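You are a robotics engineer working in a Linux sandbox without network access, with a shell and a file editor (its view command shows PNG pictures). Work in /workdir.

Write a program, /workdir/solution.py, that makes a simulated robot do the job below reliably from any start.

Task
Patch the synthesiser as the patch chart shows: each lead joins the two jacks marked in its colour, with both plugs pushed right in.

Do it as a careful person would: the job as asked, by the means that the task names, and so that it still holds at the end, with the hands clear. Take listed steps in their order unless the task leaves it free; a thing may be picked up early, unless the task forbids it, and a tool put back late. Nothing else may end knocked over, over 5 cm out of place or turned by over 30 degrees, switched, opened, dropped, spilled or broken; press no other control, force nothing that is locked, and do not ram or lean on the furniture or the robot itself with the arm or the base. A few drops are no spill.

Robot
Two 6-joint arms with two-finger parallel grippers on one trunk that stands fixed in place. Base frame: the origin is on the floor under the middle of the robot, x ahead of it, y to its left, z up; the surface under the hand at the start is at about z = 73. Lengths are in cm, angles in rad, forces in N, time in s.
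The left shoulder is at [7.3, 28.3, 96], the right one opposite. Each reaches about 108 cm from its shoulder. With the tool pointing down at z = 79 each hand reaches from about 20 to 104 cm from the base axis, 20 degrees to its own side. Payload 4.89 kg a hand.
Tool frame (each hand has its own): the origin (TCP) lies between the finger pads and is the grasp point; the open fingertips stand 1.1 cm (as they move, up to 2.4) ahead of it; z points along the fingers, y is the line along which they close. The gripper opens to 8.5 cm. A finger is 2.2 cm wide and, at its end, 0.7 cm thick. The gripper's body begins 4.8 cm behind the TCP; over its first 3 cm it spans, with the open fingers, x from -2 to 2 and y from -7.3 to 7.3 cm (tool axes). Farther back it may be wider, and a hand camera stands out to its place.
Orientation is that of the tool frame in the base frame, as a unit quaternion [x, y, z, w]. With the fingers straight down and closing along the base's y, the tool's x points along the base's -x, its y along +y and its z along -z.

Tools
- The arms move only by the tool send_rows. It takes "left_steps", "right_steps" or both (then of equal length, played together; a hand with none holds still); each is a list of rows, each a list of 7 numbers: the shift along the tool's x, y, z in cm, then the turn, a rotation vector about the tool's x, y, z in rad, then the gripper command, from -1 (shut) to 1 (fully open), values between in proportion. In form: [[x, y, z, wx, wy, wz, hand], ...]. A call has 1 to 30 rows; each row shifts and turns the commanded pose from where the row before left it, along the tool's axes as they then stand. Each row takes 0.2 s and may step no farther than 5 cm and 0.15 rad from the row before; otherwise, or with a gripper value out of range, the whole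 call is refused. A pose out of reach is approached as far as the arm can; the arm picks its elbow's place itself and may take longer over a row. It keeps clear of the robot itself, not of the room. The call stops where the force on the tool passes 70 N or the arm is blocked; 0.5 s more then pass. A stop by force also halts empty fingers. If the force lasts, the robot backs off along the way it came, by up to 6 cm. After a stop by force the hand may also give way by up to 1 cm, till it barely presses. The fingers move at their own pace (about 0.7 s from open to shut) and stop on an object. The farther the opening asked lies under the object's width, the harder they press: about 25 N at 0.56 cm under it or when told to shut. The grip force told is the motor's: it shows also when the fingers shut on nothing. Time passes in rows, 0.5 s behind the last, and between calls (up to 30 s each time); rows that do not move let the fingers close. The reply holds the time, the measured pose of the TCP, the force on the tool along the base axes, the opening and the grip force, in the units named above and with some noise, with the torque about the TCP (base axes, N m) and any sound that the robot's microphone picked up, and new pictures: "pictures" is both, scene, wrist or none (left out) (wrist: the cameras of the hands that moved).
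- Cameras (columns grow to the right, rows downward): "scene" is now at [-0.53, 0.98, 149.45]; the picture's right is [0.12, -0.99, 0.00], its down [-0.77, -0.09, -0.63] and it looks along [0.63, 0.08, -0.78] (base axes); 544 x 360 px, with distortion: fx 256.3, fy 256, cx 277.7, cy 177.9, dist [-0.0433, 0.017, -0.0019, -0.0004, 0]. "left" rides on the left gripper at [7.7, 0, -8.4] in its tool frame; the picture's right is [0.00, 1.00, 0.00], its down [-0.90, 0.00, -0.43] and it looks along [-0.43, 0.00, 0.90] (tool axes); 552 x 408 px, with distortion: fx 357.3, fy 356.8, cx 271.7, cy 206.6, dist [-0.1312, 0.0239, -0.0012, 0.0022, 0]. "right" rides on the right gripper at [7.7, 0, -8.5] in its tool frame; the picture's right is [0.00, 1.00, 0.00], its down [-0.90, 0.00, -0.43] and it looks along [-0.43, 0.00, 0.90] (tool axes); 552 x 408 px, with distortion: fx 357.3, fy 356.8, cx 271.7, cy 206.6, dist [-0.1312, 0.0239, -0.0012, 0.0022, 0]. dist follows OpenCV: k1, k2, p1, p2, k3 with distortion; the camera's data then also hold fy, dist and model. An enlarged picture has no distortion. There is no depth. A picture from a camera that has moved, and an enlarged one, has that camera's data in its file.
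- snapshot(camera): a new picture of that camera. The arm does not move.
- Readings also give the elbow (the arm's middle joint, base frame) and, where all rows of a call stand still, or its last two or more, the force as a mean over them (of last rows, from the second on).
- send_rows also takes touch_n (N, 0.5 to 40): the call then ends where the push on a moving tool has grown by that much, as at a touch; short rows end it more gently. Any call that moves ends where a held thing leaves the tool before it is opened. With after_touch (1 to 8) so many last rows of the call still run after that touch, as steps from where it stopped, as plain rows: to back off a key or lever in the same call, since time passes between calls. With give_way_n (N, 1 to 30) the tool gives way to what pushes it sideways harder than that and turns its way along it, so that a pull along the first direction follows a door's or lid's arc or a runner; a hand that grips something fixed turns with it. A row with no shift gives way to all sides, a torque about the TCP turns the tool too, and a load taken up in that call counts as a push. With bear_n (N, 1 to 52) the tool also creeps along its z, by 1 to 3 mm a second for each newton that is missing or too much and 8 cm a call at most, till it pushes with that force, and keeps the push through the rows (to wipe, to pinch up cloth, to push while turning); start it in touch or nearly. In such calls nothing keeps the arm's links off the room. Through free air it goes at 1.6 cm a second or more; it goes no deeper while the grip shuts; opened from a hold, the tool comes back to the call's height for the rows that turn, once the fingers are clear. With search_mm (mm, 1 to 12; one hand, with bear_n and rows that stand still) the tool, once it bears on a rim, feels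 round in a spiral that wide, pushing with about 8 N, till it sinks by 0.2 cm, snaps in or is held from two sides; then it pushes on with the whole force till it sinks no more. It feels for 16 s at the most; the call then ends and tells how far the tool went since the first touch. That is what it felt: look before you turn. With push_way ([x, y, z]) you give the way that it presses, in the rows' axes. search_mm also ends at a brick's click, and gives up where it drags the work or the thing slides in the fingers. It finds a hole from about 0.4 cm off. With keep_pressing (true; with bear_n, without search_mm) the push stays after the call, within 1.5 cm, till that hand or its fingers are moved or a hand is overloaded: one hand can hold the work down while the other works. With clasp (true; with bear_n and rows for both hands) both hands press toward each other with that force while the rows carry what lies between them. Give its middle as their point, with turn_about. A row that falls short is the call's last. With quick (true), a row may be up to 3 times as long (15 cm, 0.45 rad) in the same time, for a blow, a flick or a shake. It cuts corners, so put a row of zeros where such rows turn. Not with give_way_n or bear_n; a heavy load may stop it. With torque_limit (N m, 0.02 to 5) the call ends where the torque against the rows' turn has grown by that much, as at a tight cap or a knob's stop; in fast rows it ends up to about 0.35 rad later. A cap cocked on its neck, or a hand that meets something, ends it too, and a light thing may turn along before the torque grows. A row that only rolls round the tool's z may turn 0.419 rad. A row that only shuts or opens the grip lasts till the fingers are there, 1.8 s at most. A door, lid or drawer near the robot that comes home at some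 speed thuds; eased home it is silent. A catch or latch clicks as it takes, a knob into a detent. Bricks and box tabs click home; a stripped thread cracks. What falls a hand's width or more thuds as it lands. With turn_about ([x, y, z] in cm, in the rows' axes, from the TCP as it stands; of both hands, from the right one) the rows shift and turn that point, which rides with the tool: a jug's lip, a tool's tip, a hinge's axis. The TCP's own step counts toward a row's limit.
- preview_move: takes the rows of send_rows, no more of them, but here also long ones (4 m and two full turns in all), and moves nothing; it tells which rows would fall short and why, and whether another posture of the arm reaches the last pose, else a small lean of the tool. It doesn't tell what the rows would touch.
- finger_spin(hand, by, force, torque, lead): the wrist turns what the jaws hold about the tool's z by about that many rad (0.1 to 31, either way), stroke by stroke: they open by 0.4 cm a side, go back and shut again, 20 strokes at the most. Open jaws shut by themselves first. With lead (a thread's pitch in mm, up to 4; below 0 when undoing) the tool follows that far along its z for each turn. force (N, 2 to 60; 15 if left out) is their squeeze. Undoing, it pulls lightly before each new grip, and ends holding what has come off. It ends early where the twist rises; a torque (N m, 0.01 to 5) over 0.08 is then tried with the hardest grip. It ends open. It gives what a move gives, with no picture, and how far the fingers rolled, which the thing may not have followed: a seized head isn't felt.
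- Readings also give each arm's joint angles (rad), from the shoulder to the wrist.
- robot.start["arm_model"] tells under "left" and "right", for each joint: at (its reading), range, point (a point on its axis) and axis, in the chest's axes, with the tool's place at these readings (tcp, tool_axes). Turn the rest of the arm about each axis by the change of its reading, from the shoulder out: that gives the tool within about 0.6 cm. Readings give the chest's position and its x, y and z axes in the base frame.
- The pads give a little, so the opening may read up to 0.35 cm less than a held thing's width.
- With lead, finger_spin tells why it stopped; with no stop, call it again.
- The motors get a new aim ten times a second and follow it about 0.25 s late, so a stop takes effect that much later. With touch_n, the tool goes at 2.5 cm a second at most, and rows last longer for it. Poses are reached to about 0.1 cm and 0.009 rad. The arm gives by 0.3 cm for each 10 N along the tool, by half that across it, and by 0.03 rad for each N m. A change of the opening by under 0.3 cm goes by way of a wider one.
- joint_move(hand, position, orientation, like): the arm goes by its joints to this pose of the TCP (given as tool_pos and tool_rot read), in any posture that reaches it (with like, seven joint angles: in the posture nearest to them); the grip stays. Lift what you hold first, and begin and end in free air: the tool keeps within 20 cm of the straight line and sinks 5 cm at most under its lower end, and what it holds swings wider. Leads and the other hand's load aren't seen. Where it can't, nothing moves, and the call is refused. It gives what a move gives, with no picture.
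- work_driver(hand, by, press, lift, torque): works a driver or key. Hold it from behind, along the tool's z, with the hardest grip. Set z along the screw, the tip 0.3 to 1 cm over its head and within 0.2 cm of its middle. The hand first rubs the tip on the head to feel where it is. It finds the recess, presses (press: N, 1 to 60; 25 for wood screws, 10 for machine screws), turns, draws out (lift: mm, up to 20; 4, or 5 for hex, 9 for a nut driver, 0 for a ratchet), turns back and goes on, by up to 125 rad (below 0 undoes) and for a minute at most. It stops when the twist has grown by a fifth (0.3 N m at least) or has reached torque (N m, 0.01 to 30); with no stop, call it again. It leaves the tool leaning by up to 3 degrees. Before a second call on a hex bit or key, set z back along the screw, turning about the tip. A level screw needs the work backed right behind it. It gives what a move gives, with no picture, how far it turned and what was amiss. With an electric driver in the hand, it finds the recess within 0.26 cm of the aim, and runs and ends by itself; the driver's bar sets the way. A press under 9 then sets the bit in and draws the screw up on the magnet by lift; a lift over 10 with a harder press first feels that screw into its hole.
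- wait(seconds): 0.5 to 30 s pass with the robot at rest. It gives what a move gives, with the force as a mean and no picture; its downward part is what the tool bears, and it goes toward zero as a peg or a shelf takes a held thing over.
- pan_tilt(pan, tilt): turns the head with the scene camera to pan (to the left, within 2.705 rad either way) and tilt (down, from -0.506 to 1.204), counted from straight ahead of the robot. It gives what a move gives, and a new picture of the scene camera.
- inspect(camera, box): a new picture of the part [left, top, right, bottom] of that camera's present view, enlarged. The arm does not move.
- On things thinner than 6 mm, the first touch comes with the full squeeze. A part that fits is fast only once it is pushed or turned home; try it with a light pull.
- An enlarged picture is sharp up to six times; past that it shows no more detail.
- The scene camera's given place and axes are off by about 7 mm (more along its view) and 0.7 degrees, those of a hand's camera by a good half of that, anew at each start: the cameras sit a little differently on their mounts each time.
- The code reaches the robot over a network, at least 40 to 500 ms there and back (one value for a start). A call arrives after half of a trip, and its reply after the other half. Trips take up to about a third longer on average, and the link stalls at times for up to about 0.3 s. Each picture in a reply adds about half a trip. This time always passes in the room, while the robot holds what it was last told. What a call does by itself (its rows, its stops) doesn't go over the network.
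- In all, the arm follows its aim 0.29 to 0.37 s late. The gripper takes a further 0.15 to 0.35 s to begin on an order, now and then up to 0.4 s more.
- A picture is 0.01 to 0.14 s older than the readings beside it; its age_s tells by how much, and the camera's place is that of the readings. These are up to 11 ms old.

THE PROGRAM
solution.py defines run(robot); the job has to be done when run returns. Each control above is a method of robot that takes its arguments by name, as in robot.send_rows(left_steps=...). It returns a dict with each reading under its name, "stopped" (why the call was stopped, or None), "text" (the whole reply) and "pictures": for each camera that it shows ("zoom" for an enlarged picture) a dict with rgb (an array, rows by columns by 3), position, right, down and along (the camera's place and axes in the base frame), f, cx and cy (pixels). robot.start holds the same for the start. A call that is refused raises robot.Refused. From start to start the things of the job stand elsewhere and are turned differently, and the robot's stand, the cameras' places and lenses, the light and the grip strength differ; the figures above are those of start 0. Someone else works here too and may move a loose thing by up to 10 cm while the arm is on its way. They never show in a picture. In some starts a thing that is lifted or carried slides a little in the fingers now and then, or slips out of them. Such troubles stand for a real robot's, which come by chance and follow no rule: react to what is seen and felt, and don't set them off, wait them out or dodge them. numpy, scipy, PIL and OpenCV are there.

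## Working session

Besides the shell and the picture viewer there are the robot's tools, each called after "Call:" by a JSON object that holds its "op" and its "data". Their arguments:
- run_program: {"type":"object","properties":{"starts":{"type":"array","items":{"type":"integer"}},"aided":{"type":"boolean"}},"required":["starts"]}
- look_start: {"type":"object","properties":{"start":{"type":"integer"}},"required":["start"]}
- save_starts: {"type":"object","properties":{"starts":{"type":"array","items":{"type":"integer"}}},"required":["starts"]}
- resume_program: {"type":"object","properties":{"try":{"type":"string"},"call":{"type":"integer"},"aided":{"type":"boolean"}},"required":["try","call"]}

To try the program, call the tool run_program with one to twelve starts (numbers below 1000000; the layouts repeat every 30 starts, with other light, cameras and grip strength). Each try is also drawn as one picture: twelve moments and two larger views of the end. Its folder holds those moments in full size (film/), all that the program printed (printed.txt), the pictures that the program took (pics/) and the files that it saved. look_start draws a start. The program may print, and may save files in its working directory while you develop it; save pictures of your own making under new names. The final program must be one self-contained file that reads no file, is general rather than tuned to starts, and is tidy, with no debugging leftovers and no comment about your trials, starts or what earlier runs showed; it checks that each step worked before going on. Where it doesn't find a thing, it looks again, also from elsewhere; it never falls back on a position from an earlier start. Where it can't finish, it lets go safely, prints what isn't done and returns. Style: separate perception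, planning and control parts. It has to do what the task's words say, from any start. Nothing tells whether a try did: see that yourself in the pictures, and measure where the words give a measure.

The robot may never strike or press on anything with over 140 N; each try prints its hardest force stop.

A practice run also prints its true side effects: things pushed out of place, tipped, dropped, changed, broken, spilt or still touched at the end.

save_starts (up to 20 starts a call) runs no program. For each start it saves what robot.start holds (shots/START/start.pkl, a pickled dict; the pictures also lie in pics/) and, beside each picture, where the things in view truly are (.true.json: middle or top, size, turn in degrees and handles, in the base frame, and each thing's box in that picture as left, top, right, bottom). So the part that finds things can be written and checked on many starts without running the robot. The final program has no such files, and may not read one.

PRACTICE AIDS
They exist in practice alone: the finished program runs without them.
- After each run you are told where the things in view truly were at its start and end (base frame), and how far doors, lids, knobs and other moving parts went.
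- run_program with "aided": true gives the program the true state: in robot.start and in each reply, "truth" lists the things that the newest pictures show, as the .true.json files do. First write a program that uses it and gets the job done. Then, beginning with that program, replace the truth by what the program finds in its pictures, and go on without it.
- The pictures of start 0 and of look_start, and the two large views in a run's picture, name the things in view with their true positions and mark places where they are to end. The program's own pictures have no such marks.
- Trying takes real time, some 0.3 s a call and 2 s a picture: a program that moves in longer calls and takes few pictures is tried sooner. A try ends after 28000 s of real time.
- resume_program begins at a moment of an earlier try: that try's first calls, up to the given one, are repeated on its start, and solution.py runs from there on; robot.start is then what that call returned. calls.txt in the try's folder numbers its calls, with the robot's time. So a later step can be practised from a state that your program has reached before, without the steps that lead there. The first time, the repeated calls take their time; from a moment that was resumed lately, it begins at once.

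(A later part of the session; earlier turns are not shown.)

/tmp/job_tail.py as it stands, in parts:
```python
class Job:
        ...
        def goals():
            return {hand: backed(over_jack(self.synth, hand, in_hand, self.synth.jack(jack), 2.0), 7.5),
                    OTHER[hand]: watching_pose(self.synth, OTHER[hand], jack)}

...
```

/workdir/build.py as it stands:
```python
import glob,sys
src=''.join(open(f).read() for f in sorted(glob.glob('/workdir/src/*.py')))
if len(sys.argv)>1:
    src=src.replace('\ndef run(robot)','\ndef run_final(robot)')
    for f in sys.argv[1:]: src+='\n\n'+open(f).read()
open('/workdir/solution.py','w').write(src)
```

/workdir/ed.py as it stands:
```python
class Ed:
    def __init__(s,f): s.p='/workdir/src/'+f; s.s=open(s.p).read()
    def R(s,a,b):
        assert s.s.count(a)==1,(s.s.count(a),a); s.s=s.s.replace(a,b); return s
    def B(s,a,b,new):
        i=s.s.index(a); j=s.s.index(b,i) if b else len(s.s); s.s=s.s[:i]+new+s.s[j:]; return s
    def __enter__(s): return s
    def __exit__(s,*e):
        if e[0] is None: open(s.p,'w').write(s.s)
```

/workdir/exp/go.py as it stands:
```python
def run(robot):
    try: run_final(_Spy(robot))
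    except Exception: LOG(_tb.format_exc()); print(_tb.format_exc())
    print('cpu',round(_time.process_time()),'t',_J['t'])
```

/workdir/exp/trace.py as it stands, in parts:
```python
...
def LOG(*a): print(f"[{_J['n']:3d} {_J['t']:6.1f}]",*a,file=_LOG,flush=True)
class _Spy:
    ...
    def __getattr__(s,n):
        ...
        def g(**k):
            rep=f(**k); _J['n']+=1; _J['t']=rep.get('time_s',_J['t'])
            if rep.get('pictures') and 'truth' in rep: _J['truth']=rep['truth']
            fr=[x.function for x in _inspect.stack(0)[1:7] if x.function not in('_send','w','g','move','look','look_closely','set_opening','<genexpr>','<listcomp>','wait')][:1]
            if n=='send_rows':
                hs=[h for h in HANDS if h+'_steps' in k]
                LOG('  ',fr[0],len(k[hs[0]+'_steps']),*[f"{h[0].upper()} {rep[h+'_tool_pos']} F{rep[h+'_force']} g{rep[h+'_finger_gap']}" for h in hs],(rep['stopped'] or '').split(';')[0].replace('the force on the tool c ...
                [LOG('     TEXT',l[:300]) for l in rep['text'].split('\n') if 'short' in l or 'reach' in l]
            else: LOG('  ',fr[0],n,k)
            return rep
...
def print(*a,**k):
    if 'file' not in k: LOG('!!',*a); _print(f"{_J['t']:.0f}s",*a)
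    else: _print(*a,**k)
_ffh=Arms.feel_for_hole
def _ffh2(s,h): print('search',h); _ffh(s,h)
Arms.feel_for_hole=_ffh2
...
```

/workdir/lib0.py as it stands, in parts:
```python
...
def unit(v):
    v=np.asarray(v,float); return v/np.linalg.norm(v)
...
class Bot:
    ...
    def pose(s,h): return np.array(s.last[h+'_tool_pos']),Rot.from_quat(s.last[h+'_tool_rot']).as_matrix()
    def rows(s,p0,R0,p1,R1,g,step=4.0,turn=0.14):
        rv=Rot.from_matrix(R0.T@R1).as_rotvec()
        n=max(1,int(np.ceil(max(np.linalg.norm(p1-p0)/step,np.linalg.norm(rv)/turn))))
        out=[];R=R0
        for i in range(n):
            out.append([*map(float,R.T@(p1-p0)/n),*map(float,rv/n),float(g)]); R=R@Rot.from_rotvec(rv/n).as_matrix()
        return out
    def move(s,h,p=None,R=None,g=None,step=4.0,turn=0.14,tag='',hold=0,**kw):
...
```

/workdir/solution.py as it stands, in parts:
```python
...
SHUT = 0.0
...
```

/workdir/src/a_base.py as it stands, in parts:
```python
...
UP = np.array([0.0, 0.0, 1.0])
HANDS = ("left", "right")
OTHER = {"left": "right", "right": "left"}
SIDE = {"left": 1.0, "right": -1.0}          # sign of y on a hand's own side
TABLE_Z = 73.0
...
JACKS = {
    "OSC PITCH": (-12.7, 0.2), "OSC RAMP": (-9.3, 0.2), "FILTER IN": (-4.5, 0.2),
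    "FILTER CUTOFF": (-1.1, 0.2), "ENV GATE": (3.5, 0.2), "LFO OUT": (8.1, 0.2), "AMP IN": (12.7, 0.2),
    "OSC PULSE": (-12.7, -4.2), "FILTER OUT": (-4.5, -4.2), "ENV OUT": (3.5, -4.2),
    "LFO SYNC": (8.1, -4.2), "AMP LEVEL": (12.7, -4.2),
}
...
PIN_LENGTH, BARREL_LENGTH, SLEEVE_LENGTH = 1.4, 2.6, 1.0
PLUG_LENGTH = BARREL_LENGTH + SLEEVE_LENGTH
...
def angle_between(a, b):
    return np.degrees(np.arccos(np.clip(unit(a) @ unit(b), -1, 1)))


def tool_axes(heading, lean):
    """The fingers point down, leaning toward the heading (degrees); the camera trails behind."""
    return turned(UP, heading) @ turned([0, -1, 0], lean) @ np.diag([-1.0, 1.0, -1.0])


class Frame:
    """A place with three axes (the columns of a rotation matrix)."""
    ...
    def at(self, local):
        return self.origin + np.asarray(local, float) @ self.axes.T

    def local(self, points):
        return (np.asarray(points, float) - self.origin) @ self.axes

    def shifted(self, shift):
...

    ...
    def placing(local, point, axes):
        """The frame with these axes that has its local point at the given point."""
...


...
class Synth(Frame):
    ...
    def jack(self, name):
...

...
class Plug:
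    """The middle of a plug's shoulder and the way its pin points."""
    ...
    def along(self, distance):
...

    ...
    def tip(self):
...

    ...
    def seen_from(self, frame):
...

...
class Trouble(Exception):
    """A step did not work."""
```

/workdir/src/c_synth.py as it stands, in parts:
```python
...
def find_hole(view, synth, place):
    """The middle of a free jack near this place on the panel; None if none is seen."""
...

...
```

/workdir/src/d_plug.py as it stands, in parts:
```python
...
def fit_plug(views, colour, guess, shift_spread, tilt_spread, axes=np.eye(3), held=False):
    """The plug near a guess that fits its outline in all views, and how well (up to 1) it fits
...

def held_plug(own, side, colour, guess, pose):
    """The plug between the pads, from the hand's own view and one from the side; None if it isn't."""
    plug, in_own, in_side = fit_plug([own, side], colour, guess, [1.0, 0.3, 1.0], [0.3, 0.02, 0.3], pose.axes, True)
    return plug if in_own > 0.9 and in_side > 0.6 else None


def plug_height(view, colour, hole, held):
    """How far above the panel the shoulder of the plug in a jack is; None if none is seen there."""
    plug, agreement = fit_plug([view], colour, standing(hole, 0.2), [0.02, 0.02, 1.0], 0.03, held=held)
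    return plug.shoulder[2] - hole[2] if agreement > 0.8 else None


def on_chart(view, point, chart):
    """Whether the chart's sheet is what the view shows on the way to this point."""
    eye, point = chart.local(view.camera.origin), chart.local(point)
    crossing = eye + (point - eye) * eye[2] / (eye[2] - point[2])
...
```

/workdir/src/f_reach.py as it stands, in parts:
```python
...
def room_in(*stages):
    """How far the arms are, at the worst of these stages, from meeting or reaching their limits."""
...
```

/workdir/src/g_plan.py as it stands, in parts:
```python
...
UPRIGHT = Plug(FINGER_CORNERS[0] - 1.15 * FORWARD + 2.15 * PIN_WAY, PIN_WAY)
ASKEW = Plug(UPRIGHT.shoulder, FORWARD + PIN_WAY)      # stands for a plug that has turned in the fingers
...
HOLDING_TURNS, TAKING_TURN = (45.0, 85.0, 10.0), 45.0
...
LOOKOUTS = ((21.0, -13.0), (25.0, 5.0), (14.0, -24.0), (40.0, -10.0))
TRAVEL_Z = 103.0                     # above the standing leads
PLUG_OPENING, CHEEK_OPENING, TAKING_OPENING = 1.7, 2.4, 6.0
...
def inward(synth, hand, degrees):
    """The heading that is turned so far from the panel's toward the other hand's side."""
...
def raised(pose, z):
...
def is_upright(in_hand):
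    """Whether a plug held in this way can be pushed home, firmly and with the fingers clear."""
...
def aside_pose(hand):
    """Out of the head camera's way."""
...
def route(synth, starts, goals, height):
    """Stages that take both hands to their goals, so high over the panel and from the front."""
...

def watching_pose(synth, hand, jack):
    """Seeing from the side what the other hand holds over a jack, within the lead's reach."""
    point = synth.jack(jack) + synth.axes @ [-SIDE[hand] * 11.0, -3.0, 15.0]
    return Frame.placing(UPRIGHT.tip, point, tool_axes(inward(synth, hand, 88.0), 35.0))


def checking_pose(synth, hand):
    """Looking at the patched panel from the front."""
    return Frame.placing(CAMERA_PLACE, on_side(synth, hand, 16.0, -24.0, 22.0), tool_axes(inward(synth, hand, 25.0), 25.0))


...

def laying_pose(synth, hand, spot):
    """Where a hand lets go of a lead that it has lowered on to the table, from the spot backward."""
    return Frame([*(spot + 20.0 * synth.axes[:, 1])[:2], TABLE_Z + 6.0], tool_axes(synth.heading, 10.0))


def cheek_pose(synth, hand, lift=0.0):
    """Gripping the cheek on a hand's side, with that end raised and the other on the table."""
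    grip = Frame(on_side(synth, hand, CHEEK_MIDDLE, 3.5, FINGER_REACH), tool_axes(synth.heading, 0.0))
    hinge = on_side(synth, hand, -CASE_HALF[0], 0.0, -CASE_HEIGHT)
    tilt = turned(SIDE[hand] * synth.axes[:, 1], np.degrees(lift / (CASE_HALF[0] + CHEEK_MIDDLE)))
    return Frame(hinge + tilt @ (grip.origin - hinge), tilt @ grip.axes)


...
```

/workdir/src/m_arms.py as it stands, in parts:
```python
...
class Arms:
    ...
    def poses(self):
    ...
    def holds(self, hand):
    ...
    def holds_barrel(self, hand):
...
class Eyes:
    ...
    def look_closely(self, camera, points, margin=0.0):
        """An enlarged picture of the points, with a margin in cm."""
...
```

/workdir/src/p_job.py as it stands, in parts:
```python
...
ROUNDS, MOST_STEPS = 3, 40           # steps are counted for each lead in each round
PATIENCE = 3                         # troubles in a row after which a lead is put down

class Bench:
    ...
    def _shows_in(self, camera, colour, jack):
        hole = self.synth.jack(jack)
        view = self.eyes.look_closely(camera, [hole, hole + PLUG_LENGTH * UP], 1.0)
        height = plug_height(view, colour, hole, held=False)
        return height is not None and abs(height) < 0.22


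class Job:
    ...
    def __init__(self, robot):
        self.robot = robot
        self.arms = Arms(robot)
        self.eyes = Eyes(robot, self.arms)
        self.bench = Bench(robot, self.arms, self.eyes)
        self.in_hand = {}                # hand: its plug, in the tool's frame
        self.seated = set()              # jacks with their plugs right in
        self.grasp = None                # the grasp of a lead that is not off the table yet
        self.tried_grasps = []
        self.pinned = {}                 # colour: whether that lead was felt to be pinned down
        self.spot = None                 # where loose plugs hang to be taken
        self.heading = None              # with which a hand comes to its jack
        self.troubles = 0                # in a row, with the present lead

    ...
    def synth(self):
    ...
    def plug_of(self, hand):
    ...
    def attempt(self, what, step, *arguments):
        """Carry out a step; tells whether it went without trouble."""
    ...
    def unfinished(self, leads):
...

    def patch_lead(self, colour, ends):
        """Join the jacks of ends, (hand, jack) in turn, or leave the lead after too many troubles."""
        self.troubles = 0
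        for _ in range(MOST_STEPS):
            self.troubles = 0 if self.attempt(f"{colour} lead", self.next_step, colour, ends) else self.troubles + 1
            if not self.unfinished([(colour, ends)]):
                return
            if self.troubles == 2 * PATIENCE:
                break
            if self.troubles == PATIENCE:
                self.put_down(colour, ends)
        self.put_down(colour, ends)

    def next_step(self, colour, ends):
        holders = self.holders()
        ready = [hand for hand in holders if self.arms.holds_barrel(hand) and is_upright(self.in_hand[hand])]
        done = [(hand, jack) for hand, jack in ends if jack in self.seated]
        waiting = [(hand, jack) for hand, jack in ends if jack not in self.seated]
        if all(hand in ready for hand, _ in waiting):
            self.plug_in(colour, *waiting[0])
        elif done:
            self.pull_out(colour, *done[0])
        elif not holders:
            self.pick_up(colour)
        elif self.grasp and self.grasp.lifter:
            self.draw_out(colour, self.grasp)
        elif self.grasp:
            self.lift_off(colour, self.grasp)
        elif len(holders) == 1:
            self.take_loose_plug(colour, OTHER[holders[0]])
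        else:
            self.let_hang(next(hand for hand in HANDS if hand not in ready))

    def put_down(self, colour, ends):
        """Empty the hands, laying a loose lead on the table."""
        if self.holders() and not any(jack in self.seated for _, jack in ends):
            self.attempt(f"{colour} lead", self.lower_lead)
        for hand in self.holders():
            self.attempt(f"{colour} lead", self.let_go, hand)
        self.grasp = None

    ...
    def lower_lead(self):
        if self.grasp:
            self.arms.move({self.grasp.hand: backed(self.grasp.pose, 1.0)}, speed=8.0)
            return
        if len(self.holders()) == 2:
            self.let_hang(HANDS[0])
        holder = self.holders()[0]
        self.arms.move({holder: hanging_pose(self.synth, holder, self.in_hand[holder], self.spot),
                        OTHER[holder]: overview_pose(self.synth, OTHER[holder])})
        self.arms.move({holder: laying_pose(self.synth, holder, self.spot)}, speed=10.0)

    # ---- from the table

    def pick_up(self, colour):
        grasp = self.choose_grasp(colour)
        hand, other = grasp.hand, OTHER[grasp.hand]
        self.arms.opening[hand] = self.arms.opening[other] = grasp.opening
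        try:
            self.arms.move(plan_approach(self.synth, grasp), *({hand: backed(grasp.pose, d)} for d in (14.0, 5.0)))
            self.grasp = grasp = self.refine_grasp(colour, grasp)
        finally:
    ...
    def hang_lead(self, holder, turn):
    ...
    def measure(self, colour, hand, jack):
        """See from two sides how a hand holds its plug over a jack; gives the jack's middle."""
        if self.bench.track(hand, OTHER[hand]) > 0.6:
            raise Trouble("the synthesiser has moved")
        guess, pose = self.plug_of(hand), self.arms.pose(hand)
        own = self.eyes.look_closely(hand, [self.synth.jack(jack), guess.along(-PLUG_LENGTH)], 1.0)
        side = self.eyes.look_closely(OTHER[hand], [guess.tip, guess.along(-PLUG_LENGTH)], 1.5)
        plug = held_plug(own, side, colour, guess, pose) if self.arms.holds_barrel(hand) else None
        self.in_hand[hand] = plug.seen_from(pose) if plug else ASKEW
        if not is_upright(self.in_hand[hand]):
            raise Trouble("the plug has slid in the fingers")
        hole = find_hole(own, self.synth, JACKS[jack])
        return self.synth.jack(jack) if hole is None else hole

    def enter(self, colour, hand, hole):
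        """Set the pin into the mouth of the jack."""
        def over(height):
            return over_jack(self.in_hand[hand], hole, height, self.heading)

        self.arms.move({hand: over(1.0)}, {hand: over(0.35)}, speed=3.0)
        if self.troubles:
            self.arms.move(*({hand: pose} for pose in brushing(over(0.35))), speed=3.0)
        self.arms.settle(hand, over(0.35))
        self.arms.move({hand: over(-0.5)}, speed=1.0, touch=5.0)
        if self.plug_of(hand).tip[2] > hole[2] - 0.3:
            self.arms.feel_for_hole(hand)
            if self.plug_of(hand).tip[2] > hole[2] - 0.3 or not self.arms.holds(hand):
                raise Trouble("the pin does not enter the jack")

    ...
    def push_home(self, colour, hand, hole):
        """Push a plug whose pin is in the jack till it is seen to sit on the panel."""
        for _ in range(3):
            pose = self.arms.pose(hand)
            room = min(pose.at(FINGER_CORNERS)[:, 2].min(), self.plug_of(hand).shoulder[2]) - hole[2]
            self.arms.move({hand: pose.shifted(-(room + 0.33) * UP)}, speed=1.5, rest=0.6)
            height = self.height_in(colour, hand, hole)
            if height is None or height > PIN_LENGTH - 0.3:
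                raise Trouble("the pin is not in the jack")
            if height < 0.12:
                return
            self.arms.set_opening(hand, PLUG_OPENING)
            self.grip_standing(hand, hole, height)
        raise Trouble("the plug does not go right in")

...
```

```bash
cd /workdir && cp -r src old/src_025 && python3 - <<'E'
from ed import Ed
with Ed('g_plan.py') as e:
    e.B("def laying_pose(","def cheek_pose(",'''def plan_laying(synth, hand, hanging, spot):
    """Stages in which a hand lowers the lead that hangs at the spot and lays it out toward the robot."""
    end = [max(spot[0] - 16.0, synth.origin[0] - 10.0), spot[1], TABLE_Z + 5.0]
    return [{OTHER[hand]: aside_pose(OTHER[hand])}, {hand: hanging.shifted((TABLE_Z + 3.0 - spot[2]) * UP)},
            {hand: Frame(end, tool_axes(inward(synth, hand, HOLDING_TURNS[0]), 10.0))}]


''')
    e.B("def watching_pose(","def checking_pose(",'''def watching_pose(synth, hand, jack, back=VANTAGES[0]):
    """Seeing from the side what the other hand holds over a jack, within the lead's reach."""
    point = synth.jack(jack) + synth.axes @ [-SIDE[hand] * 11.0, back, 15.0]
    return Frame.placing(UPRIGHT.tip, point, tool_axes(inward(synth, hand, 88.0), 35.0))


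''')
    e.R("TRAVEL_Z = 103.0 ","VANTAGES = (-3.0, 3.0)               # how far back from a jack the watching hand stands\nTRAVEL_Z = 103.0 ")
with Ed('d_plug.py') as e:
    e.B("def held_plug(","def plug_height(",'''def held_plug(own, side, colour, guess, pose):
    """The plug between the pads, from the hand's own view and one from the side, and how well it fits them."""
    plug, in_own, in_side = fit_plug([own, side], colour, guess, [1.0, 0.3, 1.0], [0.3, 0.02, 0.3], pose.axes, True)
    return plug, in_side if in_own > 0.9 else 0.0


def confirmed(guess, seen):
    """A plug made more exact by a sighting of it; None if the two differ by more than their errors."""
    if np.linalg.norm(seen.middle - guess.middle) > 0.45 or angle_between(seen.axis, guess.axis) > 5.0:
        return None
    axis = unit(guess.axis + seen.axis)
    return Plug(seen.middle + axis * BARREL_LENGTH / 2, axis)


''')
    e.R("""    return plug.shoulder[2] - hole[2] if agreement > 0.8 else None""","""    height = plug.shoulder[2] - hole[2]
    return height if agreement > 0.8 and height > -0.25 else None""")
with Ed('p_job.py') as e:
    e.R("return height is not None and abs(height) < 0.22","return height is not None and height < 0.2")
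    e.B("    def patch_lead(","    def put_down(",'''    def patch_lead(self, colour, ends):
        """Join the jacks of ends, (hand, jack) in turn, or leave the lead after too many troubles."""
        last_step = None
        for _ in range(MOST_STEPS):
            step, *arguments = self.next_step(colour, ends)
            if step != last_step:
                last_step, self.troubles = step, 0
            self.troubles = 0 if self.attempt(f"{colour} lead", step, *arguments) else self.troubles + 1
            if not self.unfinished([(colour, ends)]):
                return
            if self.troubles == 2 * PATIENCE:
                break
            if self.troubles == PATIENCE:
                self.put_down(colour, ends)
        self.put_down(colour, ends)

    def next_step(self, colour, ends):
        """The step that is due, followed by its arguments."""
        holders = self.holders()
        ready = [hand for hand in holders if self.arms.holds_barrel(hand) and is_upright(self.in_hand[hand])]
        done = [(hand, jack) for hand, jack in ends if jack in self.seated]
        waiting = [(hand, jack) for hand, jack in ends if jack not in self.seated]
        if all(hand in ready for hand, _ in waiting):
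            return self.plug_in, colour, *waiting[0]
        if done:
            return self.pull_out, colour, *done[0]
        if not holders:
            return self.pick_up, colour
        if self.grasp:
            return self.draw_out if self.grasp.lifter else self.lift_off, colour, self.grasp
        if len(holders) == 1:
            return self.take_loose_plug, colour, OTHER[holders[0]]
        return self.let_hang, next(hand for hand in HANDS if hand not in ready)

''')
    e.B("""        holder = self.holders()[0]
        self.arms.move({holder: hanging_pose""","""
    # ---- from the table""","""        for holder in self.holders():
            self.hang_lead(holder, HOLDING_TURNS[0])
            self.arms.move(*plan_laying(self.synth, holder, self.arms.pose(holder), self.spot), speed=12.0)
""")
    e.B("""        guess, pose = self.plug_of(hand), self.arms.pose(hand)
        own =""","""    def enter(""",'''        own = self.eyes.look_closely(hand, [self.synth.jack(jack), self.plug_of(hand).along(-PLUG_LENGTH)], 1.0)
        plug = self.see_held_plug(colour, hand, jack, own) if self.arms.holds_barrel(hand) else None
        self.in_hand[hand] = plug.seen_from(self.arms.pose(hand)) if plug else ASKEW
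        if not is_upright(self.in_hand[hand]):
            raise Trouble("the plug has slid in the fingers")
        hole = find_hole(own, self.synth, JACKS[jack])
        return self.synth.jack(jack) if hole is None else hole

    def see_held_plug(self, colour, hand, jack, own):
        """The plug that a hand holds, or None. A cable in the line of sight can mislead, so a
        plug that seems to have slid is looked at from a second place."""
        watcher, guess, sightings = OTHER[hand], self.plug_of(hand), []
        for back in np.roll(VANTAGES, self.troubles):
            if sightings or self.troubles:
                self.arms.move({watcher: watching_pose(self.synth, watcher, jack, back)}, speed=10.0, rest=0.4)
            side = self.eyes.look_closely(watcher, [guess.tip, guess.along(-PLUG_LENGTH)], 1.5)
            plug, agreement = held_plug(own, side, colour, guess, self.arms.pose(hand))
            if agreement > 0.6 and confirmed(guess, plug):
                return confirmed(guess, plug)
            sightings.append((plug, agreement))
        plug, agreement = max(sightings, key=lambda sighting: sighting[1])
        return plug if agreement > 0.6 else None

''')
    e.R("if self.plug_of(hand).tip[2] > hole[2] - 0.3 or not self.arms.holds(hand):","if self.plug_of(hand).tip[2] > hole[2] - 0.7 or not self.arms.holds(hand):")
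    e.R("-(room + 0.33) * UP","-(room + 0.5) * UP")
    e.R("PATIENCE = 3                         # troubles in a row after which a lead is put down","PATIENCE = 4                         # troubles in a row with one step after which a lead is put down")
    e.R("# in a row, with the present lead","# in a row, with the present step")
E
python3 --version; OMP_NUM_THREADS=1 python3 dry.py 40 0 17 | cut -c1-250 | tail -4
```

```text
Python 3.13.15
go_before 4/16 -0.9 [(([38., 20., 91.]), ([ 0.6, -0.3, -0.7]), (-0.9)), (([44.,  9., 95.]), ([ 0.3,  0.6, -0.8]), (13.2))]
go_before 6/16 -0.3 [(([38., 21., 92.]), ([ 0.5, -0.4, -0.8]), (-0.3)), (([43.,  9., 94.]), ([ 0.4,  0.5, -0.8]), (14.7))]
 0 x58 t488 spots 2 2 r:l0 g:r0 p:r0 b:r0 y:l0 | clear go_before 2.2, clear take_loose_plug 2.8 | 
17 x49 t490 spots 14 6 r:l0 g:r0 p:r0 b:r0 y:l0 | take_loose_plug 2.2, go_before -0.9, clear go_before 2.2, clear take_loose_plug 1.3 | 
```

```bash
cd /workdir && python3 - <<'E'
from ed import Ed
with Ed('a_base.py') as e:
    e.R('''    @staticmethod
    def placing(''','''    def toward(self, goal, share):
        """The frame that has gone this share of the straight way to another."""
        spin = Rotation.from_matrix(self.axes.T @ goal.axes).as_rotvec()
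        return Frame(self.origin + share * (goal.origin - self.origin),
                     self.axes @ Rotation.from_rotvec(share * spin).as_matrix())

    @staticmethod
    def placing(''')
with Ed('f_reach.py') as e:
    e.R('''def first_with_room(''','''def room_along(*stages):
    """The least room on the way through stages for both hands."""
    return room_in(*({hand: start[hand].toward(goal[hand], share) for hand in HANDS}
                     for start, goal in zip(stages, stages[1:]) for share in (0.2, 0.4, 0.6, 0.8, 1.0)))


def first_with_room(''')
with Ed('m_arms.py') as e:
    e.B('''    spin = Rotation.from_matrix(start.axes.T @ goal.axes).as_rotvec()
    return [[''','''

class Arms''','''    poses = [start.toward(goal, share) for share in shares]
    return [[*before.local(after.origin), *Rotation.from_matrix(before.axes.T @ after.axes).as_rotvec()]
            for before, after in zip(poses, poses[1:])]
''')
with Ed('g_plan.py') as e:
    e.B("def route(","def watching_pose(",'''def route(synth, starts, goals, height):
    """Stages that take both hands to their goals, at least so high over the panel and from the front."""
    def between(goal, rise, back):
        u, v, z = synth.local(goal.origin)
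        return Frame(synth.at([u, min(v, back), max(z, height + rise)]), goal.axes)

    if max(np.linalg.norm(goals[hand].origin - starts[hand].origin) for hand in HANDS) < 7.0:
        return [goals]
    routes = [[{hand: raised(starts[hand], synth.origin[2] + height + rise - 4.0) for hand in HANDS},
               {hand: between(goals[hand], rise, back) for hand in HANDS}, goals]
              for rise, back in ((0.0, -10.5), (5.0, -10.5), (10.0, -6.0))]
    return first_with_room(routes, lambda stages: room_along(starts, *stages), 2.5)


''')
E
time OMP_NUM_THREADS=1 python3 dry.py 40 | cut -c1-250
```

```text
 0 x58 t488 spots 2 2 r:l0 g:r0 p:r0 b:r0 y:l0 | clear go_before 2.2, clear take_loose_plug 2.8 | 
 1 x58 t485 spots 6 2 r:l0 g:r0 p:r0 b:r0 y:l0 | take_loose_plug 1.7, clear go_before 2.2 | 
 2 x57 t484 spots 2 14 r:l0 g:r0 p:r0 b:r0 y:l0 | take_loose_plug 1.9, clear go_before 2.2, clear take_loose_plug 2.8 | 
 3 x73 t513 spots -2 2 r:l0 g:r0 p:r0 b:l6 y:l0 | take_loose_plug 1.9, clear go_before 2.2, clear draw_out 1.4 | 
 4 x80 t553 spots -6 -6 r:l0 g:r0 p:r0 b:l6 y:r6 | pick_up 2.3, hang_lead 2.3, see 3.0, take_loose_plug 3.0, let_hang 3.0, go_before 3.0, clear go_before 2.2, clear take_loose_plug 2.4, draw_out 2.3, clear draw_out 1.4, grip_cheek 2.8, leave_cheek 2.
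 5 x54 t541 spots 6 10 r:l0 g:r0 p:r0 b:l6 y:r6 | take_loose_plug 2.1, clear go_before 2.2, clear take_loose_plug 2.6, clear draw_out 1.4 | 
 6 x64 t518 spots 2 2 r:l9 g:r0 p:r0 b:r0 y:l0 | draw_out 1.1, set_down 1.1, leave_cheek 1.1, hang_lead 1.3, take_loose_plug 1.6, clear go_before 2.2 | 
 7 x70 t482 spots -6 2 r:l0 g:r0 p:r0 b:r0 y:l0 | clear go_before 2.2 | 
 8 x59 t513 spots 2 2 r:l0 g:r0 p:r0 b:r0 y:r6 | take_loose_plug 2.9, clear go_before 2.2, clear draw_out 1.4 | 
 9 x51 t497 spots 10 10 r:l0 g:r0 p:r0 b:r0 y:l0 | take_loose_plug 2.4, clear go_before 2.2, clear take_loose_plug 2.4 | 
10 x63 t485 spots 2 2 r:l0 g:r0 p:r0 b:r0 y:l0 | take_loose_plug 2.3, clear go_before 2.2, clear take_loose_plug 2.7 | 
11 x64 t543 spots 2 2 r:r6 g:r0 p:r0 b:r0 y:r6 | pick_up 2.6, take_loose_plug 2.0, clear go_before 2.2, clear draw_out 1.4 | 
12 x63 t487 spots 2 6 r:l0 g:r0 p:r0 b:r0 y:l0 | take_loose_plug 1.8, clear go_before 2.2 | 
13 x67 t550 spots 2 2 r:r6 g:r0 p:r0 b:l6 y:l0 | clear go_before 2.2, clear take_loose_plug 1.9, clear draw_out 1.4 | 1x green lead: the hanging plug points the wrong way
14 x58 t496 spots 2 2 r:l0 g:r0 p:r0 b:r0 y:l0 | take_loose_plug 2.5, clear go_before 2.2 | 
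15 x77 t569 spots 2 -6 r:r6 g:l6 p:r0 b:l6 y:l0 | pick_up 1.8, take_loose_plug 2.0, clear go_before 2.2, clear draw_out 1.4 | 
16 x56 t546 spots 10 2 r:l0 g:r0 p:r0 b:l6 y:r6 | pick_up 2.6, take_loose_plug 2.4, clear go_before 2.2, clear draw_out 1.4 | 
17 x49 t491 spots 14 6 r:l0 g:r0 p:r0 b:r0 y:l0 | take_loose_plug 2.2, go_before 2.7, clear go_before 2.2, clear take_loose_plug 1.3 | 
18 x63 t569 spots -6 2 r:l0 g:l6 p:r0 b:l6 y:r6 | see 2.4, take_loose_plug 2.1, clear go_before 2.2, clear draw_out 1.4 | 1x red lead: the hanging plug points the wrong way
19 x56 t547 spots 6 2 r:r6 g:r0 p:r0 b:l6 y:l0 | pick_up 2.9, take_loose_plug 0.7, clear go_before 2.2, clear take_loose_plug 2.6, clear draw_out 1.4 | 
20 x57 t546 spots 6 6 r:l0 g:l6 p:r0 b:l6 y:l0 | take_loose_plug 1.7, clear go_before 2.2, clear draw_out 1.4, clear take_loose_plug 1.8 | 
21 x60 t487 spots 2 2 r:l0 g:r0 p:r0 b:r0 y:l0 | take_loose_plug 2.3, clear go_before 2.2 | 
22 x57 t486 spots 2 2 r:l0 g:r0 p:r0 b:r0 y:l0 | take_loose_plug 1.7, clear go_before 2.2 | 
23 x64 t541 spots 2 2 r:l0 g:r0 p:r0 b:l6 y:r6 | clear go_before 2.2, clear take_loose_plug 2.4, clear draw_out 1.4 | 
24 x58 t483 spots 6 2 r:l0 g:r0 p:r0 b:r0 y:l0 | take_loose_plug 3.0, clear go_before 2.2, clear take_loose_plug 2.8 | 
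25 x65 t507 spots 2 2 r:l0 g:r0 p:r0 b:r0 y:r6 | clear go_before 2.2, clear draw_out 1.4 | 
26 x69 t540 spots 2 2 r:l0 g:r0 p:r0 b:l6 y:r6 | clear go_before 2.2, clear draw_out 1.4 | 
27 x63 t508 spots 2 2 r:l0 g:r0 p:r0 b:r0 y:r6 | clear go_before 2.2, clear draw_out 1.4 | 
28 x55 t491 spots 6 6 r:l0 g:r0 p:r0 b:r0 y:l0 | take_loose_plug 2.1, clear go_before 2.2 | 
29 x62 t488 spots 2 2 r:l0 g:r0 p:r0 b:r0 y:l0 | take_loose_plug 2.1, clear go_before 2.2 | 
real	0m49.736s
user	1m33.062s
sys	0m0.317s
```

```bash
cd /workdir && cat > exp/drop.py <<'E'
# test harness: the fingers open for a moment behind the program's back, to exercise its recovery
_DR={'rng':None,'left':3}
_send0=Arms._send
def _send1(s,rows,**o):
    if _DR['rng'] is None: _DR['rng']=np.random.default_rng(int(abs(s.robot.start['left_tool_pos'][0]*1000+s.robot.start['pictures']['left']['rgb'].sum()%1000)))
    hs=[h for h in rows if s.holds_barrel(h)]; n=max(map(len,rows.values()))
    if hs and n>=5 and _DR['left'] and 'bear_n' not in o and _DR['rng'].random()<min(n,20)/220:
        _DR['left']-=1; h=hs[_DR['rng'].integers(len(hs))]; k=int(_DR['rng'].integers(1,n))
        r=_send0(s,{a:b[:k] for a,b in rows.items()},**o)
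        if r: return r
        print('TEST DROP',h,[x.function for x in _inspect.stack(0)[2:4]],k,n)
        s.opening[h]=3.0; _send0(s,{h:[[0.0]*6]*3}); s.opening[h]=SHUT; _send0(s,{h:[[0.0]*6]})
        return 'test drop'
    return _send0(s,rows,**o)
Arms._send=_send1
E
python3 - <<'E'
s=open('/workdir/exp/trace.py').read()
s=s.replace("'_send','w'","'_send','_send1','w'").replace("def _ffh2(s,h): print('search',h); _ffh(s,h)","def _ffh2(s,h): LOG('!! search',h); _ffh(s,h)")
open('/workdir/exp/trace.py','w').write(s)
E
python3 build.py exp/trace.py exp/drop.py exp/go.py; grep -c "^def run(" solution.py
```

```text
1
```

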